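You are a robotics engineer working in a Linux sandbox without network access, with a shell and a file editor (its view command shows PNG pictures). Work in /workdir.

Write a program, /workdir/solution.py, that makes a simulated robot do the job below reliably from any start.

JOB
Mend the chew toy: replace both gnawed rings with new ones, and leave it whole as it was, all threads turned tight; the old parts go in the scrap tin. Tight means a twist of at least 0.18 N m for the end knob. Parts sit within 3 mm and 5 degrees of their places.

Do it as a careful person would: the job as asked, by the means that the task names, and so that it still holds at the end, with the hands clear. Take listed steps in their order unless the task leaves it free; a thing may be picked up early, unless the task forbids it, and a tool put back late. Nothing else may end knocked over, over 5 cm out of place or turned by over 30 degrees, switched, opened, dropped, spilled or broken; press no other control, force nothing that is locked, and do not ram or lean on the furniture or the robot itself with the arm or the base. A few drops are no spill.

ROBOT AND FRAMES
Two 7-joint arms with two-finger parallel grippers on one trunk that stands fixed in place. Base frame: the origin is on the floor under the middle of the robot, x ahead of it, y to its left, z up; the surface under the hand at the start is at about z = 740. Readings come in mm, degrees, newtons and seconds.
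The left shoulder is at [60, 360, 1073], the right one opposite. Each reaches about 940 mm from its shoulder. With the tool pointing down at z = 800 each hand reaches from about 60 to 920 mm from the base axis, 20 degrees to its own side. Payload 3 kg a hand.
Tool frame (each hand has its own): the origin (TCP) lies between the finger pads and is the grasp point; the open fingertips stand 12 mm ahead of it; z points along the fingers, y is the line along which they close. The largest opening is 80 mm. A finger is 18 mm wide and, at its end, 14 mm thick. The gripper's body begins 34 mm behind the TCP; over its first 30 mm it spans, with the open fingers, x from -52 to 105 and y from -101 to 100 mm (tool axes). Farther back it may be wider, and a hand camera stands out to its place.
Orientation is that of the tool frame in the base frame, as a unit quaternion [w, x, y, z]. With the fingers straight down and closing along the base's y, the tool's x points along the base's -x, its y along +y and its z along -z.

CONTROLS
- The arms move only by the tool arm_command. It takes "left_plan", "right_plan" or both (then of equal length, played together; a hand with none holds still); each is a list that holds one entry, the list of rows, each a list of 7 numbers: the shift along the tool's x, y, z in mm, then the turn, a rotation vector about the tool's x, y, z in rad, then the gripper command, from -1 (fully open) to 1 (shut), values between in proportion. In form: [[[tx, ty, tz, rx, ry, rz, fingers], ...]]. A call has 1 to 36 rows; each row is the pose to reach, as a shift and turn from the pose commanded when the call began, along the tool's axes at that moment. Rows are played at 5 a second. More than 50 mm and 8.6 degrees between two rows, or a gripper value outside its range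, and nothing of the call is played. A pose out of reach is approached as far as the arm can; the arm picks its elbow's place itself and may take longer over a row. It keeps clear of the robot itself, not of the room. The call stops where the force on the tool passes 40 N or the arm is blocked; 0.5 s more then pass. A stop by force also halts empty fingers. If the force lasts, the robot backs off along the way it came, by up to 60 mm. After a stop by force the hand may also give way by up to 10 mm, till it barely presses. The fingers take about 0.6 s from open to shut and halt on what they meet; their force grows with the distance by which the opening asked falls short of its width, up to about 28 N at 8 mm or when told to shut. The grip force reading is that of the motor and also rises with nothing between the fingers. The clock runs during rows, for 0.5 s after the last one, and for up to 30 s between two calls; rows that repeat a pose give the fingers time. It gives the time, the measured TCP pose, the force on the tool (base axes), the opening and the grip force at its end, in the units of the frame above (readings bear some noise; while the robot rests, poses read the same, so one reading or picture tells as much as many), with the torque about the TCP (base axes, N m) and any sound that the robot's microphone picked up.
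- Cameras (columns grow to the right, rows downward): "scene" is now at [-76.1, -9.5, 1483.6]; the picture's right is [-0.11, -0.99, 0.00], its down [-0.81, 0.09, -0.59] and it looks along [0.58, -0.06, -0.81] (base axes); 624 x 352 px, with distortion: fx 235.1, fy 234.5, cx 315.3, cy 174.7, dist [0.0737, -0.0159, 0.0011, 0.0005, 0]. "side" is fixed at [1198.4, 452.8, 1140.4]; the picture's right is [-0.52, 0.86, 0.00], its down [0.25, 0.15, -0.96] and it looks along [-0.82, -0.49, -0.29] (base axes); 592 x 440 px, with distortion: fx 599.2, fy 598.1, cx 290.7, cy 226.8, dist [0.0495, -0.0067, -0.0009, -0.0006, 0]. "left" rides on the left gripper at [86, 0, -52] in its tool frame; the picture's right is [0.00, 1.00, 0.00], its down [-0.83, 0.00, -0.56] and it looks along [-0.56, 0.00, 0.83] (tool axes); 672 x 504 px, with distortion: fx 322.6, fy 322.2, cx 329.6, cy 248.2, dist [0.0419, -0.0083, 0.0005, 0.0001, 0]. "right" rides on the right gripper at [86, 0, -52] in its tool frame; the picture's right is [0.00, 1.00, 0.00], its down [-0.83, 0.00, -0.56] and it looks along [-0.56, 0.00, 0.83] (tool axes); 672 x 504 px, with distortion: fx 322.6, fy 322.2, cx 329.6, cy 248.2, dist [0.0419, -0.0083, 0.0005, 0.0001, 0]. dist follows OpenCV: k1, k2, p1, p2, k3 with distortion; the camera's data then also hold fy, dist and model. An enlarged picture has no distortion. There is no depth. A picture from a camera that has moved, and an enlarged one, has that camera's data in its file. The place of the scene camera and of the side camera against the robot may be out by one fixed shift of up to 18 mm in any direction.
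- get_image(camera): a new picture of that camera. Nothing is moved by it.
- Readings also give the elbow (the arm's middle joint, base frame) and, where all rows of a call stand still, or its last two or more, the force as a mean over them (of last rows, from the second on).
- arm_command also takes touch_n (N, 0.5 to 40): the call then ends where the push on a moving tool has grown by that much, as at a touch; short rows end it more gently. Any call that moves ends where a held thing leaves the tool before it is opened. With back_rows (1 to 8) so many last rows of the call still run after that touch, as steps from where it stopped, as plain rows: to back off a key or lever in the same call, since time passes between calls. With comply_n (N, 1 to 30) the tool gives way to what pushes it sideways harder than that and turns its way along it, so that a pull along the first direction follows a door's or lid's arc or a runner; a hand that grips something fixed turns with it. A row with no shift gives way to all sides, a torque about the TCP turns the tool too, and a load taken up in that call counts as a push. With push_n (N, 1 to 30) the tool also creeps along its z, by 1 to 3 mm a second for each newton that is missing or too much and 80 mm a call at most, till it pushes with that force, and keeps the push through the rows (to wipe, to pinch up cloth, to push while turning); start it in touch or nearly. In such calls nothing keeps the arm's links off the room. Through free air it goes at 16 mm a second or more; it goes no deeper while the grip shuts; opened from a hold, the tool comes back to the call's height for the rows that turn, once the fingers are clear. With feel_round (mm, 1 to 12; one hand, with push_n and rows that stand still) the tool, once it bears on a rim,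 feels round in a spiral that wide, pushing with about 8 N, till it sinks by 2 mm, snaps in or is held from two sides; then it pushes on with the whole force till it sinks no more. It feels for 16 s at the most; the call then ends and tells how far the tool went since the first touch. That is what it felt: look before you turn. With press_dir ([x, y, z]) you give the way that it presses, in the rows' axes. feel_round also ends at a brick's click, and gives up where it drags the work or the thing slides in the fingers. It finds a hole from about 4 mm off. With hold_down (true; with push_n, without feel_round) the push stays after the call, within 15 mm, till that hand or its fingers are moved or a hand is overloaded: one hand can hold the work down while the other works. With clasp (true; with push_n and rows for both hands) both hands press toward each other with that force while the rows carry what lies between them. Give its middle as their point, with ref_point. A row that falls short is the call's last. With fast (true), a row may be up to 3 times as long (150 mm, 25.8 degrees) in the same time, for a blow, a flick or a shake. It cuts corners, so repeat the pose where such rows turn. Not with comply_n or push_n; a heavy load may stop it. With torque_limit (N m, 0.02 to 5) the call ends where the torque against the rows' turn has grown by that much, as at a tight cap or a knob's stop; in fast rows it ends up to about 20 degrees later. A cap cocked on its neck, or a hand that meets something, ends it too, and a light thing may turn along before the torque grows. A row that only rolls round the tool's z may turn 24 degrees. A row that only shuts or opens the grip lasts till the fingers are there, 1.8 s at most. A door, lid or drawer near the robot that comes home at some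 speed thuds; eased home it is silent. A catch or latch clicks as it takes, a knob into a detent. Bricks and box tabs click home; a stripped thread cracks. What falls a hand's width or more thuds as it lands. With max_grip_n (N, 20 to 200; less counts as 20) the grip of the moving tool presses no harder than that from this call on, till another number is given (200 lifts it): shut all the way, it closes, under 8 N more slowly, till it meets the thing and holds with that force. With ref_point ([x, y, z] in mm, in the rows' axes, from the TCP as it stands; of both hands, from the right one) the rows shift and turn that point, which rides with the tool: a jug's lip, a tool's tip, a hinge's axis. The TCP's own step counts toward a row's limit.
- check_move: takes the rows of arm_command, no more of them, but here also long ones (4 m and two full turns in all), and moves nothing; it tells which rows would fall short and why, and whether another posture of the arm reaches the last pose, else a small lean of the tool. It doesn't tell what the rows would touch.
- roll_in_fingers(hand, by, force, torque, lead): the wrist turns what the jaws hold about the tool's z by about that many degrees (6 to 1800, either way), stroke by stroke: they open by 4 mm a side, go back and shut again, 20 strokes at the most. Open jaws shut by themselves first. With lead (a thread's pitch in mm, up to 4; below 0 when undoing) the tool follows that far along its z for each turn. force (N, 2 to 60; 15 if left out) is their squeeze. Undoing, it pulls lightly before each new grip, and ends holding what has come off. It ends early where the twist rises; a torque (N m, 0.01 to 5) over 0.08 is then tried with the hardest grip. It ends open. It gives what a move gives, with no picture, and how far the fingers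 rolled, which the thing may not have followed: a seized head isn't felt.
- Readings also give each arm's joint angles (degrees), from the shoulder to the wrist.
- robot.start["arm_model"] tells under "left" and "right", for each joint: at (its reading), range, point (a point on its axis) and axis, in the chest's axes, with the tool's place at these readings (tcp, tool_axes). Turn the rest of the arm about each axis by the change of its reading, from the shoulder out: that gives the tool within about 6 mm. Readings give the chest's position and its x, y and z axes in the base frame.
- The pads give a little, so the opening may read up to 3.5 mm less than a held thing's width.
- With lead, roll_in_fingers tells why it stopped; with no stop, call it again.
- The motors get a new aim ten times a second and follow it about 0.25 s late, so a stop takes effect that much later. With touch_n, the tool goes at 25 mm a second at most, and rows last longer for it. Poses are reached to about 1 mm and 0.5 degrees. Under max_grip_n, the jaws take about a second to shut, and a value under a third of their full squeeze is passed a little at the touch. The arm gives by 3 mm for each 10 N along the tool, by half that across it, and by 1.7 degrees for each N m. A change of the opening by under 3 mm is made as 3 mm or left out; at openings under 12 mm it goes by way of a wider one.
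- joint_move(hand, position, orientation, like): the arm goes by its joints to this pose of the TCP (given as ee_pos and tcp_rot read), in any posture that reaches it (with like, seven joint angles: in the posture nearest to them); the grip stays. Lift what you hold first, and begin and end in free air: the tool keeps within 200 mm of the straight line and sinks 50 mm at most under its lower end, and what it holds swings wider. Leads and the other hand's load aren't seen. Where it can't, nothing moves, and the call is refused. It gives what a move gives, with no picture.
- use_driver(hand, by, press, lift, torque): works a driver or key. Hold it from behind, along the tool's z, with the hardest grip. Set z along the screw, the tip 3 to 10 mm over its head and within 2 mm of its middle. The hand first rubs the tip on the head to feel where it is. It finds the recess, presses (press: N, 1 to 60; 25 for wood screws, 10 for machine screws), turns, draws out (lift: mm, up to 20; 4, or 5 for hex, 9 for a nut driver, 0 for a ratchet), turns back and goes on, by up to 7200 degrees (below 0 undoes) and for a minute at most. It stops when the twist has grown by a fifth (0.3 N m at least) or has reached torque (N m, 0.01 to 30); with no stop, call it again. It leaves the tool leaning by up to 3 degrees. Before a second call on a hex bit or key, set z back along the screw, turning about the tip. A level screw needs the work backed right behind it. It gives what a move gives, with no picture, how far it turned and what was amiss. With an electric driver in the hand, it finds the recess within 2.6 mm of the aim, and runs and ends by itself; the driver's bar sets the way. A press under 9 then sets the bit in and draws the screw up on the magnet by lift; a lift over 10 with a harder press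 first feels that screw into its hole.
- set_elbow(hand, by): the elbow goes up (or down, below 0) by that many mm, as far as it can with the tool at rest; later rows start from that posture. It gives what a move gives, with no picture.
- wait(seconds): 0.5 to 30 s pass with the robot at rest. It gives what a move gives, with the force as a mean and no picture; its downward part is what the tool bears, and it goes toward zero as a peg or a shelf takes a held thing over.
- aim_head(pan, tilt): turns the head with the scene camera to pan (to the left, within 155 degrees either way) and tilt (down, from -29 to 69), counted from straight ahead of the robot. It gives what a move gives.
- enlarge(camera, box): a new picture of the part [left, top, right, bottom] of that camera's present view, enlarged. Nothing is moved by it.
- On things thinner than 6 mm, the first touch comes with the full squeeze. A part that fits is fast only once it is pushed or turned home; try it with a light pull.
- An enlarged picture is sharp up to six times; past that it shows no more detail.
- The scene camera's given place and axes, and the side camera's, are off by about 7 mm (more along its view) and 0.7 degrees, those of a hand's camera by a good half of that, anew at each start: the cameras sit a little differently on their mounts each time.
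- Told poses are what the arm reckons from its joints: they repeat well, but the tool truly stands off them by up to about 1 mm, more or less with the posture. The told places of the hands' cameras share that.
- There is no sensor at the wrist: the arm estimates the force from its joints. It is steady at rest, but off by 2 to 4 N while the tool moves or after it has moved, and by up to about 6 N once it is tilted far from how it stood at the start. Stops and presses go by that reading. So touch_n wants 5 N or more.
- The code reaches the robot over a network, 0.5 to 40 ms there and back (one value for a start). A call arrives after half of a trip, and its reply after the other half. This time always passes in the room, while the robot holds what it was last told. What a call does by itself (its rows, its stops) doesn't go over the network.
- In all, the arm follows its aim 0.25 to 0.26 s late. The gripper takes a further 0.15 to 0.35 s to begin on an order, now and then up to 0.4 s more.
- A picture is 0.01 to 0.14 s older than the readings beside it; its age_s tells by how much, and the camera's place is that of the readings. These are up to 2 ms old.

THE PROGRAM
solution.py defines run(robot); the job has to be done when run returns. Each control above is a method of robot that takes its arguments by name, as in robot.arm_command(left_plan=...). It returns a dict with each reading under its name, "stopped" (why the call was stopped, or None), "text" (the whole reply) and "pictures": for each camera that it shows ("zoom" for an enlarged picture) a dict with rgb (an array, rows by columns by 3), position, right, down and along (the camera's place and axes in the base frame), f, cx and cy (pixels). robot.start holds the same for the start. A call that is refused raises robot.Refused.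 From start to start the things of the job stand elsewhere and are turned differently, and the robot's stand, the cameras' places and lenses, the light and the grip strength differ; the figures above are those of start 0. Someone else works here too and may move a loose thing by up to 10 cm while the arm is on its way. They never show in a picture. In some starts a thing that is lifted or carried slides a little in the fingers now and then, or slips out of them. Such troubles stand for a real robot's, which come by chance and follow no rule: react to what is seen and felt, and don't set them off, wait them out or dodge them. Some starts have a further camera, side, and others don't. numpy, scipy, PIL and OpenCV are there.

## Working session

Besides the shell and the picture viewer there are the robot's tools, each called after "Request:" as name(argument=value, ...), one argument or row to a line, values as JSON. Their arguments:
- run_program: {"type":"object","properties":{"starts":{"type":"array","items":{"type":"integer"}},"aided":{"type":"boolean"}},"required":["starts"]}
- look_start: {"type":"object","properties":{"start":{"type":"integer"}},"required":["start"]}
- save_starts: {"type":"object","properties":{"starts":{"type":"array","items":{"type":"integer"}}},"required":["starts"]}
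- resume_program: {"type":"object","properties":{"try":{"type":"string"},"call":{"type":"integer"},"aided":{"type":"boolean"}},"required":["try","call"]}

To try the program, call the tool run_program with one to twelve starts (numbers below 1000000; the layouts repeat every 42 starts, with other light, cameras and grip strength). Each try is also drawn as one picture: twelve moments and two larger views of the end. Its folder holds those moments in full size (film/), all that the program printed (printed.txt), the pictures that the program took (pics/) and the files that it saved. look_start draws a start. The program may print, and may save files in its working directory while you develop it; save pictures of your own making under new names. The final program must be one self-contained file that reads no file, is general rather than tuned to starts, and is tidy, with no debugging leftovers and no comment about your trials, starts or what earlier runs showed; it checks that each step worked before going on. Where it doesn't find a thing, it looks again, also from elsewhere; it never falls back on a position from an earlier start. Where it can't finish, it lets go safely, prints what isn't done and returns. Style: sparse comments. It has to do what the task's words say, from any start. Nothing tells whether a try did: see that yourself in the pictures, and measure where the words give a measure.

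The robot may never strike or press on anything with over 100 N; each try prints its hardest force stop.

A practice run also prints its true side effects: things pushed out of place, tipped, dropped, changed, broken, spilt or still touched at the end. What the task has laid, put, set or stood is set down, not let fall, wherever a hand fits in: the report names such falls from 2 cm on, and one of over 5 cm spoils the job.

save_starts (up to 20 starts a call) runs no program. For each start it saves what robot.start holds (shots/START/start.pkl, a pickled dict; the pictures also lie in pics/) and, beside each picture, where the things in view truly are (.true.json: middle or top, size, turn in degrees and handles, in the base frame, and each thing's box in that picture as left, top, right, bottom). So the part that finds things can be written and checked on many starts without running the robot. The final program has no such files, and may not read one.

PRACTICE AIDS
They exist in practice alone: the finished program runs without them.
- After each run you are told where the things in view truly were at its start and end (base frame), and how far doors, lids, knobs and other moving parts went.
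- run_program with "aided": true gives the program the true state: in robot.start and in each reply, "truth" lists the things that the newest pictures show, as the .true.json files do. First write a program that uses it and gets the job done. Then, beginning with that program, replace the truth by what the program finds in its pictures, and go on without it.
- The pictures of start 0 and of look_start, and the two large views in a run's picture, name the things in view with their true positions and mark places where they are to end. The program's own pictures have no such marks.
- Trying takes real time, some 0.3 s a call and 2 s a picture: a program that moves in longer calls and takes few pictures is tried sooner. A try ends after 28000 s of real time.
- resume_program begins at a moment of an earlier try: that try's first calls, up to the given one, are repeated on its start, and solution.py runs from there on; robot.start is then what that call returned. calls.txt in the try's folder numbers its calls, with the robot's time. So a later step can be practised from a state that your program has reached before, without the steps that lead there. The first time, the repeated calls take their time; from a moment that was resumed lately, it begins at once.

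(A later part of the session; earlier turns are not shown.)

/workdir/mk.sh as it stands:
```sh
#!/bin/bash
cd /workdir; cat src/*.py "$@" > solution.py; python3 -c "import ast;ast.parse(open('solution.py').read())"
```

```bash
cd /workdir && sed -n 420,470p src/f_job.py; cat src/c_view.py src/d_find.py
```

```text
        turn = wrap(bearing(plan.path[0][1][:, 2]) + 20 - hand.heading, 180)
        hand.twist(turn)
        tight = False
        with suppress(Blocked):
            tight = self.twist_against(helper, plan.path)
        with suppress(Blocked):
            helper.grip(80)
            for pose in plan.path[-2::-1]:
                helper.move(*pose)
        hand.twist(tight * OVERRUN - turn)
        hand.move(at(pos, site[2]), step=15)
        hand.move(pos + 10 * UP, step=10)
        hand.move(pos - UP, step=3)
        self.leave_knob()
        hand.rise(50)
        helper.retire()
        self.room.slack = 0 if tight else 2 * STROKE
        return self.eyes.note(self.eyes.look(hand), 'toy', pos, 30) and tight

    def twist_against(self, helper, path):
        hand = self.hand
        for pose in path[1:-1]:
            helper.move(*pose)
            hand.check_load()
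        helper.settle(*path[-1], step=10)
        if abs(helper.grip(0) - 2 * kind_of('knob').radius) > 3.5:
            raise Blocked('the second hand missed the base')
        idle = max(hand.reading('ft_torque')[2], 0)
        for _ in range(45):
            hand.twist(-0.9, PITCH)
            if hand.reading('ft_torque')[2] - idle > TIGHT:
                return True
        return False


def run(robot):
    job = Job(robot)
    steps = list(job.steps())
    try:
        while steps:
            job.persist(steps[0][1])
            del steps[0]
        print('The chew toy is mended.')
    except Trouble as trouble:
        print(f'Not done, since {trouble}:', '; '.join(what for what, _ in steps))
    job.withdraw()


# ---------------------------------------------------------------- pictures

def hsv(rgb):
    return cv2.split(cv2.cvtColor(rgb, cv2.COLOR_RGB2HSV))


class View:
    """A picture with its camera's place, corrected by a shift and a turn in the camera's own axes."""

    def __init__(self, picture, lens=np.zeros(6)):
        self.picture = picture
        self.rgb = np.asarray(picture['rgb'], np.float32)
        told = np.array([picture['right'], picture['down'], picture['along']], float).T
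        self.position = np.array(picture['position'], float) + told @ lens[:3]
        self.axes = told @ Rotation.from_rotvec(lens[3:], degrees=True).as_matrix()
        self.focal = np.array([picture['f'], picture.get('fy', picture['f'])])
        self.middle = np.array([picture['cx'], picture['cy']])
        self.dist = np.array(picture.get('dist', np.zeros(5)), float)
        self.veil = np.zeros(self.rgb.shape[:2], np.float32)

    @cached_property
    def shades(self):
        return np.log(cv2.GaussianBlur(self.rgb, (0, 0), 0.7) + 15) + self.veil[..., None]

    @cached_property
    def masks(self):
        """Where each colour may be. The wood tells the camera's cast; a channel at its limit may truly be higher."""
        rgb = cv2.GaussianBlur(self.rgb, (0, 0), 0.9) / 255
        excess = np.where(rgb > 0.96, OVEREXPOSED, 1).astype(np.float32)
        hue, saturation, value = hsv(rgb)
        wood = (np.abs(hue - 33) < 9) & (np.abs(saturation - 0.5) < 0.17) & (np.abs(value - 0.68) < 0.3)
        if wood.mean() > 0.05:
            gains = WOOD / np.median(rgb[wood & (saturation >= np.median(saturation[wood]))], 0)
            rgb *= np.clip(gains / gains[1], 0.85, 1.18)
        hue, saturation, value = np.stack([hsv(rgb), hsv(rgb * excess)], 1)
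        return {name: ((np.abs(hue - middle) <= span) & (saturation >= low) & (saturation <= high)
                       & (value > 0.12)).any(0) + self.veil for name, (middle, span, low, high) in COLOURS.items()}

    def hide(self, corners):
        """Blanks out a convex body."""
        cv2.fillConvexPoly(self.veil, cv2.convexHull(self.project(corners).round().astype(np.int32)), np.nan)

    def project(self, points):
        local = (points - self.position) @ self.axes
        x, y = np.moveaxis(np.clip(local[..., :2] / np.maximum(local[..., 2:], 1e-3), -2, 2), -1, 0)
        k1, k2, p1, p2, k3 = self.dist
        r2 = np.minimum(x * x + y * y, 4)
        gain = 1 + r2 * (k1 + r2 * (k2 + r2 * k3))
        bent = [x * gain + 2 * p1 * x * y + p2 * (r2 + 2 * x * x), y * gain + 2 * p2 * x * y + p1 * (r2 + 2 * y * y)]
        return np.stack(bent, -1) * self.focal + self.middle

    def sample(self, points, image):
        """An image's values at points in space; NaN outside the picture."""
        pixels = self.project(points).astype(np.float32)
        flat = pixels.reshape(-1, 2)
        padded = np.pad(flat, ((0, -len(flat) % 1024), (0, 0))).reshape(-1, 1024, 2)
        values = cv2.remap(image, padded, None, cv2.INTER_LINEAR, borderValue=(np.nan,) * 3)
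        return values.reshape(-1, *image.shape[2:])[:len(flat)].reshape(pixels.shape[:-1] + image.shape[2:])


def pad_borders(width):
    """Points on the two borders between each dark pad and its white finger, in the tool's frame."""
    k = np.linspace(0, 1, 12)
    lines = [np.stack([np.full(12, PAD_FACE[0]), np.full(12, width / 2 + PAD_FACE[1]), -4.5 + 13.5 * k], 1),
             np.stack([-7 + 13 * k, np.full(12, width / 2 + PAD_HEEL[0]), np.full(12, PAD_HEEL[1])], 1)]
    return np.array([line * [1, side, 1] for side in (1, -1) for line in lines])


def find_lens(picture, pose, width):
    """How a hand's camera truly sits, judged by where it shows the finger pads."""
    borders = pad_borders(width)
    outward = np.sign(borders[..., 1:2]) * pose[1][:, 1]
    points = pose[0] + borders @ pose[1].T
    view = View(picture)
    grey = cv2.GaussianBlur(view.rgb.min(2), (0, 0), 0.8)
    steps = np.arange(-13, 13.1)
    shifts = np.stack(np.meshgrid(steps, steps, 1.8 * steps), -1).reshape(-1, 3)
    moved = points - (shifts @ view.axes.T)[:, None, None]
    rise = view.sample(moved + 0.8 * outward, grey) - view.sample(moved - 0.8 * outward, grey)
    lens = np.append(shifts[np.log(np.fmax(rise, 10)).sum((1, 2)).argmax()], np.zeros(3))
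    free = [0, 1, 2, 5]
    for reach in (2.5, 1.5):
        offsets = np.linspace(-reach, reach, 41)
        view = View(picture, lens)
        profile = view.sample(points[:, :, None] + offsets[:, None] * outward[:, :, None], grey)
        slope = np.maximum(np.gradient(profile, axis=-1), 0) ** 2 + 1e-6
        seen = view.project(points + (slope @ offsets / slope.sum(-1))[..., None] * outward)

        def misses(values):
            lens[free] = values
            lines = View(picture, lens).project(points)
            across = unit(lines[:, -1:] - lines[:, :1])[..., ::-1] * [1, -1]
            return ((lines - seen) * across).sum(-1).ravel()

        fit = least_squares(misses, lens[free], loss='soft_l1')
        lens[free] = fit.x
    return lens, fit.fun


# ---------------------------------------------------------------- finding shapes

# faces: (colour, points, the share of them that has to show it); drop: how far a border sinks where it faces the camera
Shape = namedtuple('Shape', 'faces border normals drop')
Sight = namedtuple('Sight', 'score place')  # a place is x, y and a turn


def circles(radii, z, count=12):
    return np.concatenate([radius * toward(np.arange(count) * 360 / count) + z * UP for radius in radii])


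def round_shape(faces, *rims):
    """A shape with round borders, each given as radius, height and drop."""
    rays = toward(np.arange(0, 360, 11.25))
    return Shape(faces, np.concatenate([radius * rays + z * UP for radius, z, _ in rims]),
                 np.tile(rays, (len(rims), 1)), np.repeat([drop for *_, drop in rims], len(rays)))


def part_shape(name, z):
    """A ring or the knob, lying flat with its underside at a height."""
    radius, height = kind_of(name)[:2]
    top = z + height
    if name == 'knob':
        return round_shape([('knob', circles([21], top), 0.8), ('pale', circles([5, 11], top), 0.2)],
                           (radius - 1, top - 2, height - 4))
    return round_shape([(name.split()[0], circles([15], top), 0.8)], (radius, top - 1, height - 2), (HOLE_RADIUS, top, 0))


def axle_shape(stack):
    """The axle where it stands out of its topmost ring."""
    low, tip = level(len(stack)), TABLE + AXLE_HEIGHT - 2
    return round_shape([('knob', circles([2], tip, 4), 0.9), (stack[-1].split()[0], circles([13, 18], low), 0.7)],
                       (AXLE_RADIUS, tip, tip + 3 - low))


def rectangle_shape(middle, long, short, wood):
    """A pale rectangle, given by its middle and its half sides, and points of the table beside it."""
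    k = np.linspace(-0.8, 0.8, 12)[:, None]
    sides = ((long, short), (-long, short), (short, long), (-short, long))
    face = [middle + a * long + b * short for a in np.linspace(-0.8, 0.8, 5) for b in (-0.7, 0, 0.7)]
    return Shape([('pale', np.array(face), 0.8), ('wood', np.array(wood), 0.5)],
                 np.concatenate([middle + out + k * along for out, along in sides]),
                 np.repeat([unit(out) for out, _ in sides], len(k), 0), np.zeros(4 * len(k)))


def tin_shape():
    short, long, _ = np.diag(TIN_SIZE / 2)
    rim = (TABLE + TIN_SIZE[2]) * UP
    around = [rim + a * long + b * short for a in (-1.2, 0, 1.2) for b in (-1.3, 0, 1.3) if a or b]
    return rectangle_shape(rim, long, short, around)


def leaflet_shape():
    return rectangle_shape(TABLE * UP + LEAFLET_SLOPE / 2, np.array([LEAFLET_WIDTH / 2, 0, 0]), LEAFLET_SLOPE / 2,
                           [(x, 25, TABLE) for x in range(-160, 161, 40)])


def grid(middle, reach, step, turns=(0,)):
    steps = np.arange(-reach, reach + step / 2, step)
    return np.stack(np.meshgrid(middle[0] + steps, middle[1] + steps, turns), -1).reshape(-1, 3)


def placed(points, places):
    return points @ spin(UP, -places[..., 2]) + places[..., None, :] * [1, 1, 0]


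def outline(view, shape, places):
    points, normals = placed(shape.border, places), placed(shape.normals, places * UP)
    facing = ((view.position - points) * normals).sum(-1) > 0
    return points - (facing * shape.drop)[..., None] * UP, normals


def seen_mean(values):
    """A mean in which what is out of view counts as doubtful."""
    return np.nan_to_num(values, nan=0.4).mean(-1)


def rate(view, shape, places, blur):
    """From 0 to 1, how well the colours and the edges in a picture bear out the shape at each place."""
    scores = np.ones(len(places))
    for chunk in np.array_split(np.arange(len(places)), len(places) // 10000 + 1):
        for colour, points, share in shape.faces:
            if len(chunk):
                shown = seen_mean(view.sample(placed(points, places[chunk]), view.masks[colour])) / share
                scores[chunk] *= np.minimum(shown, 1) * (shown > 0.55)
                chunk = chunk[shown > 0.55]
        if len(chunk):
            points, normals = outline(view, shape, places[chunk])
            inner, outer = (view.sample(points + side * blur * normals, view.shades) for side in (-1, 1))
            scores[chunk] *= seen_mean(np.tanh((norm(inner - outer) / 0.25) ** 2))
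    return scores


def refine(view, shape, place, reach):
    """Draws a shape's border to the strongest edges near it."""
    points, normals = outline(view, shape, place)
    offsets = np.linspace(-reach, reach, 33)
    profile = view.sample(points[:, None] + offsets[:, None] * normals[:, None], view.shades)
    slope = norm(np.gradient(profile, axis=1)) * (1 - 0.5 * (offsets / reach) ** 2)
    clear = np.isfinite(slope).all(1)
    if clear.sum() < 10:
        return place
    points, normals = points[clear], normals[clear]
    edges = view.project(points + offsets[slope[clear].argmax(1), None] * normals)
    sink = (points - placed(shape.border[clear], place)) * UP
    tangents = np.cross(normals, np.cross(*placed(shape.normals[[0, 24]], place * UP)))
    across = unit(view.project(points + tangents) - view.project(points))[:, ::-1] * [1, -1]
    across *= (norm(points - view.position) / view.focal[0])[:, None]

    def misses(change):
        moved = placed(shape.border[clear], place + change[:3]) + sink + change[3] * normals
        return np.append(((view.project(moved) - edges) * across).sum(-1), change * [0.03, 0.03, 0.3, 0.5])

    return place + least_squares(misses, np.zeros(4), loss='soft_l1', f_scale=reach / 8).x[:3]


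def find(view, shape, places, step, count=1):
    """The best sights of a shape among places that lie a step apart."""
    scores, sights = rate(view, shape, places, step), []
    while len(sights) < count + 2 and scores.max(initial=0) > 0.3:
        place = places[scores.argmax()]
        scores[norm((places - place)[:, :2]) < 30] = 0
        for reach in (1.5 * step + 1, 0.5 * step + 1.5):
            place = refine(view, shape, place, reach)
        blur = max(1.5, step / 2, 1.6 * norm(view.position - placed(shape.border, place).mean(0)) / view.focal[0])
        sights.append(Sight(rate(view, shape, place[None], blur)[0], place))
    return sorted(sights, key=lambda sight: -sight.score)[:count]


def best_of(sights, least):
    """The distinct places of the sights that score well enough, the best first."""
    places = []
    for score, place in sorted(sights, key=lambda sight: -sight.score):
        if score >= least and all(norm((place - other)[:2]) > 30 for other in places):
            places.append(place)
    return places


def hide_fingers(view, pose, width):
    for side, (near, far) in itertools.product((1, -1), (((-1, 16, 12), (-1, 18, -8)), ((7, 18, -8), (18, 41, -36)))):
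        corners = [(x, side * (width / 2 + y), z) for *span, z in (near, far) for y in span for x in (-10.5, 10.5)]
        view.hide(pose[0] + np.array(corners) @ pose[1].T)
```

```bash
cd /workdir && cat src/e_eyes.py ex/dbg.py ex/res.py data.py edit.py
```

```text
class Eyes:
    """Finds things with the hands' cameras and keeps the room up to date."""

    def __init__(self, link, room):
        self.link, self.room = link, room
        self.lenses = {name: [] for name in HANDS}
        self.leaflet_score = 0.0

    def look(self, hand, hide_part=True):
        picture = self.link.call('get_image', camera=hand.name)['pictures'][hand.name]
        lenses = self.lenses[hand.name]
        if hand.part is None and len(lenses) < 5:
            lens, misses = find_lens(picture, hand.pose, hand.width)
            if misses.std() < 0.5:
                lenses.append(lens)
        view = View(picture, np.median(lenses or [np.zeros(6)], 0))
        hide_fingers(view, hand.pose, hand.width)
        if hand.part and hide_part:
            radius, height = kind_of(hand.part)[:2]
            view.hide(hand.underside(hand.part) + np.concatenate([circles([radius + 3], z) for z in (0, height)]))
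        return view

    def look_down(self, hand, xy, height):
        """Looks at a spot from a height. The leaflet is left out, since it shows drawings of the parts."""
        paths, extra = [], []
        for heading, lean in itertools.product(range(0, 360, 30), (0, 14, 28, 40)):
            rot = tool_axes(heading, 24 + lean)
            camera = at(xy, TABLE + height) - height * np.tan(np.radians(lean)) * toward(heading)
            paths.append([(camera - rot @ CAMERA, rot)])
            extra.append(lean / 4)
        plan = hand.plan(Leg(paths, (), extra))
        if plan:
            hand.travel(plan.posture)
        view = self.look(hand)
        if not len(self.room.bare):
            self.adjust_leaflet(view)
        view.hide(placed(leaflet_shape().border, self.room.leaflet))
        return view

    def overviews(self, hand):
        """Views of the table in front of the leaflet, each from another place."""
        spots = [(-30, 180, 0), (240, 170, 0), (100, 320, 0), (-190, 140, 0), (400, 200, 0), (100, 70, 0)]
        for spot in placed(np.array(spots), self.room.leaflet):
            yield self.look_down(hand, spot, 480), spot

    def sights(self, view, name, middle, reach, count=1):
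        if name == 'tin':
            return find(view, tin_shape(), grid(middle, reach, 7, range(0, 180, 7)), 7)
        if name == 'toy' and 'knob' not in self.room.stack:
            return find(view, axle_shape(self.room.stack), grid(middle, reach, 2.5), 2.5)
        shape = part_shape('knob', self.room.knob_level) if name == 'toy' else part_shape(name, TABLE)
        return find(view, shape, grid(middle, reach, 3), 3, count)

    def find_leaflet(self, hand):
        sights = []
        for xy, heading in (((600, 270), -90), ((450, 330), -70), ((700, 150), -105), ((420, 100), -50)):
            hand.travel(hand.reach(at(xy, TABLE + 390), tool_axes(heading, 74)))
            sights += find(self.look(hand), leaflet_shape(), grid((600, -150), 360, 12, range(-60, 61, 4)), 12)
            if best_of(sights, 0.85):
                break
        if not best_of(sights, 0.6):
            raise Trouble('the leaflet is not to be seen, so no way round it is safe')
        self.room.leaflet = best_of(sights, 0.6)[0]

    def adjust_leaflet(self, view):
        """A view from above tells the leaflet's place better than one from afar."""
        shape, place = leaflet_shape(), self.room.leaflet
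        for reach in (22, 7):
            place = refine(view, shape, place, reach)
        old, new = rate(view, shape, np.array([self.room.leaflet, place]), 3)
        if new > max(old, self.leaflet_score):
            self.room.leaflet, self.leaflet_score = place, new

    def survey(self, hand):
        """Finds the toy, the new rings, the tin and the bare parts of the table."""
        self.find_leaflet(hand)
        wanted, sights, views = {'toy': 1, 'tin': 1, 'treat': 2}, defaultdict(list), []
        for view, spot in self.overviews(hand):
            views.append(view)
            for name, count in wanted.items():
                sights[name] += self.sights(view, name, spot, 400, count)
            if len(views) > 1 and all(len(best_of(sights[name], 0.9)) >= count for name, count in wanted.items()):
                break
        found = {name: best_of(sights[name], 0.72) for name in wanted}
        for name, count in wanted.items():
            if len(found[name]) < count:
                raise Trouble(f'a thing is not to be seen: {name}')
        toy = found['toy'][0][:2]
        near, far = sorted((place[:2] for place in found['treat'][:2]), key=lambda xy: norm(xy - toy))
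        self.room.tin, self.room.spots = found['tin'][0], {'toy': toy, 'treat 1': near, 'treat 2': far}
        self.room.bare = self.bare_spots(views)
        return len(self.room.bare) > 0

    def bare_spots(self, views):
        """Spots on the table's top, and how far inside they lie. The floor is wooden too, but darker."""
        cells = grid(self.room.spots['toy'], 400, 10) + TABLE * UP
        wood = np.array([view.sample(cells, view.masks['wood']) for view in views])
        shade = np.array([view.sample(cells, view.shades)[:, 1] for view in views])
        wood *= shade > np.array([np.percentile(s[w > 0.5], 70) - 0.45 for s, w in zip(shade, wood)])[:, None]
        things = np.concatenate([placed(tin_shape().border, self.room.tin)[:, :2], list(self.room.spots.values()),
                                 placed(np.outer([-0.5, 0.5], [LEAFLET_WIDTH, 0, 0]), self.room.leaflet)[:, :2]])
        between = Delaunay(things).find_simplex(cells[:, :2]) >= 0
        top = (between | (np.fmin.reduce(wood) > 0.5)).reshape(81, 81)
        inside = 10 * ndimage.distance_transform_edt(np.pad(ndimage.binary_fill_holes(top), 1))[1:-1, 1:-1]
        safe = ndimage.binary_propagation(between.reshape(top.shape), mask=inside > 45) & (inside > 45)
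        return np.column_stack([cells[safe.ravel(), :2], inside[safe]])

    def note(self, view, name, middle, reach):
        """Updates a thing's place from a view; tells whether it was seen."""
        taken = [xy for other, xy in self.room.spots.items() if other != name and name not in ('toy', 'tin')]
        for place in best_of(self.sights(view, name, middle, reach, 3), 0.72):
            if name == 'tin':
                self.room.move_tin(place)
                return True
            if all(norm(place[:2] - xy) > 35 for xy in taken) and self.room.tin_gap(at(place, TABLE)) > 10:
                self.room.spots[name] = place[:2]
                return True
        return False

    def search(self, hand, name, near):
        """Looks for a thing round a spot, then all over the table."""
        return (self.note(self.look_down(hand, near, 340), name, near, 200)
                or any(self.note(view, name, spot, 400) for view, spot in self.overviews(hand)))

    def spot(self, hand, name):
        """Looks at a thing from close by; gives how far it is from where it was thought to be."""
        old, posture = self.room.place_of(name), hand.joints
        seen = self.note(self.look(hand), name, old, 120)
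        if not seen and not self.search(hand, name, old):
            raise Trouble(f'the {name} is not to be seen')
        change = self.room.place_of(name) - old
        if norm(change) > 13:
            raise Trouble(f'the {name} does not stay put')
        if not seen:
            hand.travel(posture)
        return change[:2]

    def vacant(self, hand, xy):
        """Whether a spot shows nothing but wood."""
        view = self.look(hand)
        wood = view.sample(at(xy, 0) + circles([12, 25, 38], TABLE + 7), view.masks['wood'])
        return (wood < 0.5).sum() < 6

    def ring_offset(self, hand):
        """How far the held ring is from its place in the fingers; None if it is askew."""
        pos = hand.underside(hand.part)
        places = best_of(find(self.look(hand, False), part_shape(hand.part, pos[2]), grid(pos, 12, 1.5), 1.5), 0.5)
        return at(places[0] - pos, 0) if places else None

    def new_in_tin(self, view, name):
        """Notes a ring that lies in the tin besides the known ones; tells whether there is one."""
        places = grid(self.room.tin, 70, 2.5)
        places = places[self.room.tin_gap(places + TABLE * UP) == 0]
        for place in best_of(find(view, part_shape(name, TIN_FLOOR), places, 2.5, 2), 0.5):
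            if all(norm(place[:2] - xy) > 20 for xy in self.room.scrapped.values()):
                self.room.scrapped[name] = place[:2]
                return True
        return False

    def tops_axle(self, hand, name):
        """Whether a part lies on the axle, over the known ones."""
        shape = part_shape(name, self.room.knob_level) if name == 'knob' else axle_shape(self.room.stack + [name])
        return bool(best_of(find(self.look(hand), shape, grid(self.room.spots['toy'], 25, 2.5), 2.5), 0.72))

    def knob_clings(self, hand):
        """Whether the knob has gone along with one of the opened fingers."""
        view, (pos, rot), aside = self.look(hand), hand.pose, np.arange(-40, 41.0)
        teal = np.nan_to_num(view.sample(pos + rot @ [20, 0, 8] + np.outer(aside, rot[:, 1]), view.masks['knob']))
        return abs(teal @ aside) > 4 * teal.sum()

    def spacer_height(self, hand):
        """The height at which the spacer shows under the held knob."""
        view, heights = self.look(hand), np.arange(level(0), level(5), 0.5)
        side = hand.pose[0] * [1, 1, 0] + kind_of('spacer').radius * toward(hand.heading + np.arange(-35, 36, 5))
        band = np.nan_to_num(view.sample(side + heights[:, None, None] * UP, view.masks['spacer'])).mean(1)
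        if band.sum() < 8:
            raise Trouble('the toy does not show under the knob')
        return band @ heights / band.sum()


import os, json, time, traceback
np.set_printoptions(precision=1, suppress=True, linewidth=220)
_LOG=open('log.txt','w') if 'runs' in os.getcwd() else None
START=int(os.getcwd().split('start')[-1]) if _LOG else -1
D=dict(n=0,truth=[],looks=[],t=0)
def log(*a): print(D['n'],*a,file=_LOG,flush=True)
def hook(cls,name,after=None,before=None):
    f=getattr(cls,name)
    def g(self,*a,**k):
        if before: before(self,*a,**k)
        try: r=f(self,*a,**k)
        except Trouble as e:
            if not getattr(e,'told',0): e.told=1; log('!! TROUBLE in',name,':',e,'<',' '.join(x.name for x in traceback.extract_tb(e.__traceback__) if x.name!='g'))
            raise
        if after: after(self,r,*a,**k)
        return r
    setattr(cls,name,g)
def _called(self,r,control,**k):
    D['n']+=1; D['t']=r.get('clock',D['t'])
    if r.get('truth'):
        was,D['truth']=D['truth'],[t for t in r['truth'] if 'centre' in t]
        inside={x.name for x in traceback.extract_stack()}
        for t in D['truth']:
            for u in was:
                if t['name']==u['name'] and not t['name'].endswith(('ring','knob','shirt','scrap')) and norm(np.subtract(t['centre'],u['centre']))>(2.5 if 'axle' in t['name'] else 0) and not('axle' in t['name'] and inside&{'make_tight','knob_lifts_off','stroke','seize_knob'}) and sum(x['name']==t['name'] for x in was+D['truth'])==2:
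                    log('!  moved',t['name'],u['centre'],t['centre'],control,[x.name for x in traceback.extract_stack() if x.name!='g'][-6:-2])
            if t['name']=='leaflet' and control!='get_image':
                rm=Room(); rm.leaflet=at(t['centre']+96.5*toward(t['yaw']-90),t['yaw']+180)
                for h in D['hands']:
                    (b,rad),_=h.balls(h.joints[None]); g=rm.leaflet_gap(b[0])-rad
                    if g.min()<12 and 'stroke' not in inside: log('!  near leaflet',h.name,round(g.min(),1),'ball',g.argmin(),'link',h.arm.link[g.argmin()])
        for h in D.get('hands',()):
            old=D.get(h.name); D[h.name]=None
            if h.part and h.holding:
                p,R=h.pose; t=min(D['truth'],key=lambda t:norm(t['centre']-p)+1000*(h.part.split()[0] not in t['name']))
                now=np.append((t['centre']-p)@spin(UP,h.heading),t.get('tilt',0)); D[h.name]=now
                if old is not None and (norm((now-old)[:3])>2.6 or abs(now-old)[3]>3 and 'gnawed' not in h.part): log('!  slide',h.part,control,old,now)
    extra=[l for l in r['text'].split('\n') if not l.startswith(('clock','left_','right_','chest','head','left joints','right joints','taken','stops so far','hardest press','stopped in')) and 'times; it' not in l]
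    if (extra or r['stopped']) and not any(x.name=='knob_gap' for x in traceback.extract_stack()): log('!  #',control,'|',r['stopped'],'|',extra)
    if control=='joint_move':
        d=np.abs(np.array(r[k['hand']+'_joint angles'])-k['like']).max()
        if d>12: log('!  posture off by',round(d),np.array(k['like']),r[k['hand']+'_joint angles'])
hook(Link,'call',_called)
_jm=Hand.joint_move
def _joint_move(s,q):
    try: _jm(s,q)
    except Blocked:
        Q=np.linspace(s.joints,q,6); log('!  blocked',s.name,s.joints,q,s.other.joints,s.clearance(Q),s.arm.forward(Q)[0][:,2]); raise
Hand.joint_move=_joint_move
def _save(s,step):
    import pickle
    if _LOG: pickle.dump((D.setdefault('step',0),vars(s.room),s.eyes.lenses,s.hand.name,[({k:v for k,v in vars(h).items() if k not in('link','room','arm','other')},vars(h.arm)) for h in s.hands]),open(f"state_{D['n']}.pkl",'wb'))
    D['step']+=1
hook(Job,'persist',None,_save)
hook(Job,'__init__',lambda s,r,robot:D.update(hands=s.hands))
def _looked(self,v,hand,*a):
    p,R=hand.pose; who=[x.name for x in traceback.extract_stack() if x.name not in('g','_looked','<lambda>','<genexpr>')]
    D['looks'].append(dict(n=D['n'],label=who[-1],up=who[-2],hand=hand.name,pos=p.tolist(),rot=R.tolist(),width=hand.width,lens=np.median(self.lenses[hand.name] or [np.zeros(6)],0).tolist(),part=hand.part,stack=list(self.room.stack),truth=[{k:t[k] for k in ('name','centre','yaw','tilt') if k in t} for t in D['truth']]))
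    if _LOG: json.dump(D['looks'],open('looks.json','w'))
hook(Eyes,'look',_looked)
def tr(*names): return ' | '.join(f"{t['name'][:6]} {[int(v) for v in t['centre']]} y{int(t['yaw'])} t{t['tilt']}" for t in D['truth'] if any(n in t['name'] for n in names))
def true_of(name): return tr({'toy':'axle'}.get(name,name.split()[0]))
_find=find
def find(view,shape,places,step,count=1):
    S=_find(view,shape,places,step,count); D['scores']=' '.join(f'{s.score:.2f}' for s in S); return S
hook(Eyes,'note',lambda s,r,view,name,mid,reach:log('   note' if r else '!  note',name,r,D['scores'],s.room.place_of(name) if r else '',true_of(name)))
hook(Eyes,'sights',lambda s,r,view,name,mid,reach,count=1:reach>300 and log('   sights',name,[(f'{x.score:.2f}',x.place.round().tolist()) for x in r]))
hook(Eyes,'find_leaflet',lambda s,r,h:log('   leaflet',D['scores'],s.room.leaflet))
def _surveyed(s,r,h):
    log('   survey',s.room.spots,s.room.tin,len(s.room.bare))
    if _LOG: np.save('bare.npy',s.room.bare)
hook(Eyes,'survey',_surveyed)
hook(Eyes,'vacant',lambda s,r,h,xy:log('   vacant' if r else '!  vacant',r,xy))
hook(Eyes,'ring_offset',lambda s,r,h:log('   held',r,D['scores'],h.underside(h.part),true_of(h.part)))
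hook(Eyes,'new_in_tin',lambda s,r,v,n:log('   in tin' if r else '!  in tin',r,D['scores'],s.room.scrapped,tr('gnawed')))
hook(Eyes,'tops_axle',lambda s,r,h,n:log('   tops' if r else '!  tops',n,r,D['scores'],tr('axle'),true_of(n)))
hook(Eyes,'knob_clings',lambda s,r,h:log('!  clings' if r else '   clings',r))
hook(Job,'knob_gap',lambda s,r:log('   gap' if abs(r)<1.2 else '!  gap',round(r,1),tr('axle','knob')))
hook(Eyes,'spacer_height',lambda s,r,h:log('   band',round(r,1),h.pose[0],tr('axle','knob')))
hook(Hand,'twist',lambda s,r,angle,pitch=0:pitch and abs(angle)!=4 and log('      twist',round(angle,1),'T',s.link.state[s.name+'_ft_torque'][2],'F',s.reading('contact_force'),'p',s.pose[0],'aim',s.aim[0]))
hook(Job,'close_on',lambda s,r,n:n!='knob' and log('      grip',s.hand.name,n,s.hand.width,s.hand.reading('gripper_force')))
hook(Job,'approach',lambda s,r,*a:log('      at',s.hand.name,s.hand.pose[0],'heading',round(s.hand.heading),'clear',s.hand.clearance(s.hand.joints[None],a[0].skip)))
_cw=carry_way
def carry_way(a,b,turn,bend,height,count):
    D['way']=(turn,bend,height,count); D['poses']=_cw(a,b,turn,bend,height,count); return D['poses']
def _carried(s,r,leg,limit):
    if not r: return log('!  no carry',s.part,round(limit))
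    q,w=s.trace(D['q0'][None],D['poses'][0][None],D['poses'][1][None],('table',)); e=np.abs(q[0]-s.joints).max()
    log('!  carried' if e>20 else '      carried',np.array(D['way']),'hazard',s.room.hazard(D['poses'][0]).sum().round(1),'strain',w,'off',round(e),s.joints)
hook(Hand,'carry',_carried,lambda s,*a:D.update(q0=s.joints))
hook(Eyes,'adjust_leaflet',lambda s,r,v:log('   adjusted',s.room.leaflet,round(s.leaflet_score,2),[at(t['centre']+96.5*toward(t['yaw']-90),wrap(t['yaw']+180)) for t in D['truth'] if t['name']=='leaflet']))
hook(Job,'bring',None,lambda s,n,g:log('== bring',n,g,'t',D['t']))
for _n in ('survey','screw_down','make_tight','recover','back_off','withdraw'):
    hook(Job,_n,None,lambda s,*a,_n=_n:log('==',_n,*a,'t',D['t'],s.hand.pose[0],s.hand.width))

def _resumed(s,robot):
    import pickle
    step,room,lenses,name,hands=pickle.load(open(STATE,'rb'))
    s.link,s.room=Link(robot),Room(); vars(s.room).update(room); s.hands=[]
    for h,a in hands:
        H=Hand.__new__(Hand); H.arm=Arm.__new__(Arm); vars(H).update(h,link=s.link,room=s.room); vars(H.arm).update(a); s.hands.append(H)
    s.hands[0].other,s.hands[1].other=s.hands[::-1]; s.hand=s.hands[HANDS.index(name)]
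    s.eyes=Eyes(s.link,s.room); s.eyes.lenses=lenses
    D.update(hands=s.hands,step=step,n=int(STATE.split('_')[-1][:-4]))
    all_steps=list(Job.steps(s)); s.steps=lambda:all_steps[step:]
Job.__init__=_resumed
"""loads pictures with truth: exec(open('data.py').read())"""
import json,glob,os,pickle,time,sys
for f in sorted(glob.glob('src/*.py')): exec(open(f).read())
np.set_printoptions(precision=2, suppress=True, linewidth=220)
def pic(f):
    p=json.load(open(f[:-4]+'.json')); p['rgb']=cv2.imread(f)[:,:,::-1].copy(); return p
def looks(pattern,labels=None):
    for d in sorted(glob.glob(pattern)):
        if not os.path.exists(d+'/looks.json'): continue
        L=json.load(open(d+'/looks.json'))
        F=sorted([f for f in glob.glob(d+'/pics/*.png') if ('left' in f or 'right' in f) and '/000_' not in f],key=lambda f:int(os.path.basename(f).split('_')[0]))
        for l,f in zip(L,F):
            if labels is None or l['label'] in labels:
                l['file']=f; l['run']=d[5:]; l['pose']=(np.array(l['pos']),np.array(l['rot'])); yield l
def view_of(l): return View(pic(l['file']),np.array(l['lens']))
def show(ims,cols=3,scale=0.7,out='v/a.jpg'):
    from mont import mont
    mont([np.clip(i,0,255).astype(np.uint8) for i in ims],cols,out,scale)
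def dots(im,px,col=(255,0,0),r=1):
    for p in np.reshape(px,(-1,2)):
        if np.isfinite(p).all(): cv2.circle(im,(int(round(p[0]*8)),int(round(p[1]*8))),r*8,col,-1,cv2.LINE_AA,3)
def text(im,s,y=18): cv2.putText(im,s,(5,y),0,0.6,(255,255,0),2)
def job_of(state,start=None):
    """a Job at a saved state, with both arms at rest, for planning only"""
    step,room,lenses,name,hands=pickle.load(open(state,'rb'))
    class Rb: pass
    rb=Rb(); rb.start={}
    s=Job.__new__(Job); s.link,s.room=Link(rb),Room(); vars(s.room).update(room); s.hands=[]
    for h,a in hands:
        H=Hand.__new__(Hand); H.arm=Arm.__new__(Arm); vars(H).update(h,link=s.link,room=s.room); vars(H.arm).update(a); s.hands.append(H); put(H,H.rest)
    s.hands[0].other,s.hands[1].other=s.hands[::-1]; s.hand=s.hands[HANDS.index(name)]; s.eyes=Eyes(s.link,s.room)
    return s
def put(H,q):
    p,R,_=H.arm.forward(q); H.aim=(p[0],R[0])
    H.link.state.update({H.name+'_joint angles':q,H.name+'_ee_pos':p[0],H.name+'_tcp_rot':np.roll(Rotation.from_matrix(R[0]).as_quat(),1),H.name+'_gripper_width':H.opening})
def sub(path,*pairs):
    s=open(path).read()
    for a,b in pairs:
        assert s.count(a)==1,(path,a,s.count(a))
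        s=s.replace(a,b)
    open(path,'w').write(s)
def cut(path,a,b,new):
    s=open(path).read(); i=s.index(a); j=s.index(b,i) if b else len(s)
    open(path,'w').write(s[:i]+new+s[j:])
```

```bash
cd /workdir; ls; ls runs | tail -30
```

```text
an.sh
data.py
edit.py
ex
last.sh
m.py
mk.sh
mont.py
off.py
pics
res.sh
runs
shots
solution.py
src
src_v1
start0
summ.py
t.py
t2.py
t_cal.py
t_close.py
t_col.py
t_survey.py
t_w.py
v
024_start7
025_start4
026_start4
027_start4
028_start4
029_start4
030_start4
031_start5
032_start4
032_start5
032_start7
033_start13
033_start19
033_start2
033_start3
033_start36
033_start6
034_start36
035_start36
036_start36
037_start36
038_start36
039_start36
040_start13
040_start19
040_start2
040_start36
041_start19
041_start2
041_start36
```

```bash
cd /workdir && ./mk.sh ex/dbg.py
```

```text
(no output)
```

Request:
run_program(
  starts=[8,9,10,11,12,14,15,16],
  aided=true,
)

```text
start 8: the program ran to its end; ended at 612 s after 443 calls; force stops 0; side effects: none; picture: runs/042_start8/film.png
truly, at the start (base frame, mm): chew toy axle middle [616.0, -38.0, 797.0], turned -105.0 degrees; nub ring middle [616.0, -38.0, 777.0], turned -105.0 degrees; new treat ring middle [772.0, -100.0, 747.0], turned 27.0 degrees; spacer ring middle [616.0, -38.0, 805.0], turned -105.0 degrees; new treat ring middle [534.0, -213.0, 747.0], turned -115.0 degrees; nub ring middle [616.0, -38.0, 833.0], turned -105.0 degrees; end knob middle [616.0, -38.0, 855.0], turned -105.0 degrees; gnawed ring middle [616.0, -38.0, 791.0], turned -105.0 degrees; gnawed ring middle [616.0, -38.0, 819.0], turned -105.0 degrees; scrap top [465.0, -77.0, 744.0], turned 13.0 degrees; leaflet middle [451.0, -395.0, 873.0], turned 169.0 degrees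; folded teal t-shirt middle [796.0, -516.0, 771.0], turned -5.0 degrees
truly, at the end (base frame, mm): chew toy axle middle [621.0, -43.0, 797.0], turned -89.0 degrees; nub ring middle [620.0, -43.0, 777.0], turned -86.0 degrees; new treat ring middle [621.0, -43.0, 791.0], turned -34.0 degrees; spacer ring middle [620.0, -43.0, 805.0], turned -111.0 degrees; new treat ring middle [621.0, -43.0, 819.0], turned 138.0 degrees; nub ring middle [620.0, -43.0, 833.0], turned -93.0 degrees; end knob middle [621.0, -43.0, 855.0], turned 20.0 degrees; gnawed ring middle [472.0, -104.0, 751.0], turned -78.0 degrees; gnawed ring middle [458.0, -49.0, 751.0], turned -82.0 degrees; scrap top [465.0, -77.0, 744.0], turned 13.0 degrees; leaflet middle [451.0, -395.0, 873.0], turned 169.0 degrees
The chew toy is mended.

start 9: the program ran to its end; ended at 780 s after 558 calls; force stops 0; side effects: none; picture: runs/042_start9/film.png
truly, at the start (base frame, mm): chew toy axle middle [535.0, -68.0, 797.0], turned 147.0 degrees; nub ring middle [535.0, -68.0, 777.0], turned 147.0 degrees; new treat ring middle [638.0, 37.0, 747.0], turned -115.0 degrees; spacer ring middle [535.0, -68.0, 805.0], turned 147.0 degrees; new treat ring middle [877.0, -84.0, 747.0], turned -74.0 degrees; nub ring middle [535.0, -68.0, 833.0], turned 147.0 degrees; end knob middle [535.0, -68.0, 855.0], turned 147.0 degrees; gnawed ring middle [535.0, -68.0, 791.0], turned 147.0 degrees; gnawed ring middle [535.0, -68.0, 819.0], turned 147.0 degrees; scrap top [391.0, 26.0, 744.0], turned 175.0 degrees; leaflet middle [529.0, -256.0, 873.0], turned -177.0 degrees; scrap tin middle [391.0, 26.0, 751.0], turned 175.0 degrees
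truly, at the end (base frame, mm): chew toy axle middle [544.0, -65.0, 797.0], turned 162.0 degrees; nub ring middle [543.0, -65.0, 777.0], turned 162.0 degrees; new treat ring middle [543.0, -65.0, 791.0], turned -151.0 degrees; spacer ring middle [543.0, -65.0, 805.0], turned -33.0 degrees; new treat ring middle [543.0, -65.0, 819.0], turned 172.0 degrees; nub ring middle [543.0, -65.0, 833.0], turned 179.0 degrees; end knob middle [544.0, -65.0, 855.0], turned -3.0 degrees; gnawed ring middle [393.0, 56.0, 751.0], turned -127.0 degrees; gnawed ring middle [388.0, -2.0, 751.0], turned -167.0 degrees; scrap top [391.0, 26.0, 744.0], turned 175.0 degrees; leaflet middle [529.0, -256.0, 873.0], turned -177.0 degrees
The chew toy is mended.

start 10: the program ran to its end; ended at 603 s after 424 calls; force stops 0; side effects: none; picture: runs/042_start10/film.png
truly, at the start (base frame, mm): chew toy axle middle [630.0, 126.0, 797.0], turned -99.0 degrees; nub ring middle [630.0, 126.0, 777.0], turned -99.0 degrees; new treat ring middle [863.0, 45.0, 747.0], turned 168.0 degrees; spacer ring middle [630.0, 126.0, 805.0], turned -99.0 degrees; new treat ring middle [490.0, -22.0, 747.0], turned 101.0 degrees; nub ring middle [630.0, 126.0, 833.0], turned -99.0 degrees; end knob middle [630.0, 126.0, 855.0], turned -99.0 degrees; gnawed ring middle [630.0, 126.0, 791.0], turned -99.0 degrees; gnawed ring middle [630.0, 126.0, 819.0], turned -99.0 degrees; scrap top [327.0, 18.0, 744.0], turned -166.0 degrees; leaflet middle [547.0, -206.0, 873.0], turned -169.0 degrees; scrap tin middle [327.0, 18.0, 751.0], turned -166.0 degrees
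truly, at the end (base frame, mm): chew toy axle middle [632.0, 126.0, 797.0], turned -79.0 degrees; nub ring middle [631.0, 126.0, 777.0], turned -78.0 degrees; new treat ring middle [632.0, 126.0, 819.0], turned 90.0 degrees; spacer ring middle [631.0, 125.0, 805.0], turned -141.0 degrees; new treat ring middle [631.0, 126.0, 791.0], turned -6.0 degrees; nub ring middle [632.0, 126.0, 833.0], turned -30.0 degrees; end knob middle [632.0, 126.0, 855.0], turned 47.0 degrees; gnawed ring middle [334.0, -10.0, 751.0], turned -50.0 degrees; gnawed ring middle [321.0, 47.0, 751.0], turned -80.0 degrees; scrap top [327.0, 18.0, 744.0], turned -166.0 degrees; leaflet middle [547.0, -206.0, 873.0], turned -169.0 degrees
The chew toy is mended.

start 11: the program ran to its end; ended at 668 s after 490 calls; force stops 0; side effects: none; picture: runs/042_start11/film.png
truly, at the start (base frame, mm): chew toy axle middle [643.0, -197.0, 797.0], turned 155.0 degrees; nub ring middle [643.0, -197.0, 777.0], turned 155.0 degrees; new treat ring middle [841.0, -105.0, 747.0], turned -102.0 degrees; spacer ring middle [643.0, -197.0, 805.0], turned 155.0 degrees; new treat ring middle [841.0, -223.0, 747.0], turned -161.0 degrees; nub ring middle [643.0, -197.0, 833.0], turned 155.0 degrees; end knob middle [643.0, -197.0, 855.0], turned 155.0 degrees; gnawed ring middle [643.0, -197.0, 791.0], turned 155.0 degrees; gnawed ring middle [643.0, -197.0, 819.0], turned 155.0 degrees; scrap top [442.0, -80.0, 744.0], turned 168.0 degrees; leaflet middle [556.0, -376.0, 873.0], turned 167.0 degrees; scrap tin middle [442.0, -80.0, 751.0], turned 168.0 degrees
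truly, at the end (base frame, mm): chew toy axle middle [643.0, -197.0, 797.0], turned 155.0 degrees; nub ring middle [643.0, -197.0, 777.0], turned 154.0 degrees; new treat ring middle [643.0, -197.0, 819.0], turned -174.0 degrees; spacer ring middle [643.0, -196.0, 805.0], turned 92.0 degrees; new treat ring middle [643.0, -196.0, 791.0], turned -68.0 degrees; nub ring middle [643.0, -197.0, 833.0], turned 150.0 degrees; end knob middle [643.0, -197.0, 855.0], turned 153.0 degrees; gnawed ring middle [449.0, -52.0, 751.0], turned 141.0 degrees; gnawed ring middle [436.0, -109.0, 751.0], turned 147.0 degrees; scrap top [442.0, -80.0, 744.0], turned 168.0 degrees; leaflet middle [556.0, -376.0, 873.0], turned 167.0 degrees
The chew toy is mended.

start 12: the program ran to its end; ended at 721 s after 515 calls; force stops 0; side effects: none; picture: runs/042_start12/film.png
truly, at the start (base frame, mm): chew toy axle middle [687.0, -88.0, 797.0], turned -161.0 degrees; nub ring middle [687.0, -88.0, 777.0], turned -161.0 degrees; new treat ring middle [500.0, -24.0, 747.0], turned -49.0 degrees; spacer ring middle [687.0, -88.0, 805.0], turned -161.0 degrees; new treat ring middle [826.0, -146.0, 747.0], turned 148.0 degrees; nub ring middle [687.0, -88.0, 833.0], turned -161.0 degrees; end knob middle [687.0, -88.0, 855.0], turned -161.0 degrees; gnawed ring middle [687.0, -88.0, 791.0], turned -161.0 degrees; gnawed ring middle [687.0, -88.0, 819.0], turned -161.0 degrees; scrap top [319.0, -28.0, 744.0], turned 178.0 degrees; leaflet middle [488.0, -247.0, 873.0], turned 177.0 degrees; scrap tin middle [319.0, -28.0, 751.0], turned 178.0 degrees
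truly, at the end (base frame, mm): chew toy axle middle [690.0, -83.0, 797.0], turned -150.0 degrees; nub ring middle [689.0, -82.0, 777.0], turned -150.0 degrees; new treat ring middle [689.0, -83.0, 819.0], turned 31.0 degrees; spacer ring middle [689.0, -82.0, 805.0], turned -121.0 degrees; new treat ring middle [689.0, -82.0, 791.0], turned -22.0 degrees; nub ring middle [689.0, -83.0, 833.0], turned -102.0 degrees; end knob middle [690.0, -83.0, 855.0], turned 109.0 degrees; gnawed ring middle [318.0, -59.0, 751.0], turned -175.0 degrees; gnawed ring middle [319.0, 1.0, 751.0], turned 168.0 degrees; scrap top [319.0, -28.0, 744.0], turned 178.0 degrees; leaflet middle [488.0, -247.0, 873.0], turned 177.0 degrees
The chew toy is mended.

start 14: the program ran to its end; ended at 670 s after 496 calls; force stops 0; side effects: none; picture: runs/042_start14/film.png
truly, at the start (base frame, mm): chew toy axle middle [690.0, -37.0, 797.0], turned 159.0 degrees; nub ring middle [690.0, -37.0, 777.0], turned 159.0 degrees; new treat ring middle [770.0, 129.0, 747.0], turned -70.0 degrees; spacer ring middle [690.0, -37.0, 805.0], turned 159.0 degrees; new treat ring middle [846.0, -25.0, 747.0], turned -155.0 degrees; nub ring middle [690.0, -37.0, 833.0], turned 159.0 degrees; end knob middle [690.0, -37.0, 855.0], turned 159.0 degrees; gnawed ring middle [690.0, -37.0, 791.0], turned 159.0 degrees; gnawed ring middle [690.0, -37.0, 819.0], turned 159.0 degrees; scrap top [582.0, -60.0, 744.0], turned 15.0 degrees; leaflet middle [588.0, -260.0, 873.0], turned -167.0 degrees; scrap tin middle [582.0, -60.0, 751.0], turned 15.0 degrees
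truly, at the end (base frame, mm): chew toy axle middle [693.0, -35.0, 797.0], turned 165.0 degrees; nub ring middle [693.0, -36.0, 777.0], turned 165.0 degrees; new treat ring middle [694.0, -35.0, 819.0], turned -79.0 degrees; spacer ring middle [694.0, -35.0, 805.0], turned -118.0 degrees; new treat ring middle [694.0, -36.0, 791.0], turned 142.0 degrees; nub ring middle [694.0, -35.0, 833.0], turned 174.0 degrees; end knob middle [693.0, -35.0, 855.0], turned 129.0 degrees; gnawed ring middle [579.0, -89.0, 751.0], turned 154.0 degrees; gnawed ring middle [553.0, -40.0, 751.0], turned 144.0 degrees; scrap top [567.0, -64.0, 744.0], turned 24.0 degrees; leaflet middle [588.0, -260.0, 873.0], turned -167.0 degrees
The chew toy is mended.

start 15: the program ran to its end; ended at 630 s after 465 calls; force stops 0; side effects: none; picture: runs/042_start15/film.png
truly, at the start (base frame, mm): chew toy axle middle [500.0, 91.0, 797.0], turned -146.0 degrees; nub ring middle [500.0, 91.0, 777.0], turned -146.0 degrees; new treat ring middle [830.0, 353.0, 747.0], turned 18.0 degrees; spacer ring middle [500.0, 91.0, 805.0], turned -146.0 degrees; new treat ring middle [646.0, 219.0, 747.0], turned 153.0 degrees; nub ring middle [500.0, 91.0, 833.0], turned -146.0 degrees; end knob middle [500.0, 91.0, 855.0], turned -146.0 degrees; gnawed ring middle [500.0, 91.0, 791.0], turned -146.0 degrees; gnawed ring middle [500.0, 91.0, 819.0], turned -146.0 degrees; scrap top [400.0, -26.0, 744.0], turned -142.0 degrees; leaflet middle [716.0, -170.0, 873.0], turned -149.0 degrees; scrap tin middle [400.0, -26.0, 751.0], turned -142.0 degrees
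truly, at the end (base frame, mm): chew toy axle middle [501.0, 89.0, 797.0], turned -127.0 degrees; nub ring middle [501.0, 88.0, 777.0], turned -128.0 degrees; new treat ring middle [501.0, 88.0, 819.0], turned 143.0 degrees; spacer ring middle [502.0, 88.0, 805.0], turned -119.0 degrees; new treat ring middle [501.0, 88.0, 791.0], turned 150.0 degrees; nub ring middle [502.0, 89.0, 833.0], turned -20.0 degrees; end knob middle [501.0, 89.0, 855.0], turned -37.0 degrees; gnawed ring middle [417.0, -47.0, 751.0], turned -82.0 degrees; gnawed ring middle [382.0, -2.0, 751.0], turned -137.0 degrees; scrap top [400.0, -26.0, 744.0], turned -142.0 degrees
The chew toy is mended.

start 16: the program ran to its end; ended at 654 s after 480 calls; force stops 0; side effects: none; picture: runs/042_start16/film.png
truly, at the start (base frame, mm): chew toy axle middle [712.0, -38.0, 797.0], turned 95.0 degrees; nub ring middle [712.0, -38.0, 777.0], turned 95.0 degrees; new treat ring middle [818.0, -83.0, 747.0], turned 16.0 degrees; spacer ring middle [712.0, -38.0, 805.0], turned 95.0 degrees; new treat ring middle [688.0, 134.0, 747.0], turned -74.0 degrees; nub ring middle [712.0, -38.0, 833.0], turned 95.0 degrees; end knob middle [712.0, -38.0, 855.0], turned 95.0 degrees; gnawed ring middle [712.0, -38.0, 791.0], turned 95.0 degrees; gnawed ring middle [712.0, -38.0, 819.0], turned 95.0 degrees; scrap top [534.0, 47.0, 744.0], turned -100.0 degrees; leaflet middle [485.0, -244.0, 873.0], turned 167.0 degrees; scrap tin middle [534.0, 47.0, 751.0], turned -100.0 degrees; folded teal t-shirt middle [823.0, -409.0, 771.0], turned -12.0 degrees
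truly, at the end (base frame, mm): chew toy axle middle [712.0, -34.0, 797.0], turned 102.0 degrees; nub ring middle [712.0, -34.0, 777.0], turned 102.0 degrees; new treat ring middle [713.0, -34.0, 791.0], turned 51.0 degrees; spacer ring middle [713.0, -34.0, 805.0], turned 102.0 degrees; new treat ring middle [713.0, -34.0, 819.0], turned -119.0 degrees; nub ring middle [713.0, -34.0, 833.0], turned 100.0 degrees; end knob middle [712.0, -34.0, 855.0], turned -118.0 degrees; gnawed ring middle [564.0, 43.0, 751.0], turned 96.0 degrees; gnawed ring middle [507.0, 53.0, 751.0], turned 107.0 degrees; scrap top [534.0, 47.0, 744.0], turned -100.0 degrees; leaflet middle [485.0, -244.0, 873.0], turned 167.0 degrees
The chew toy is mended.
```

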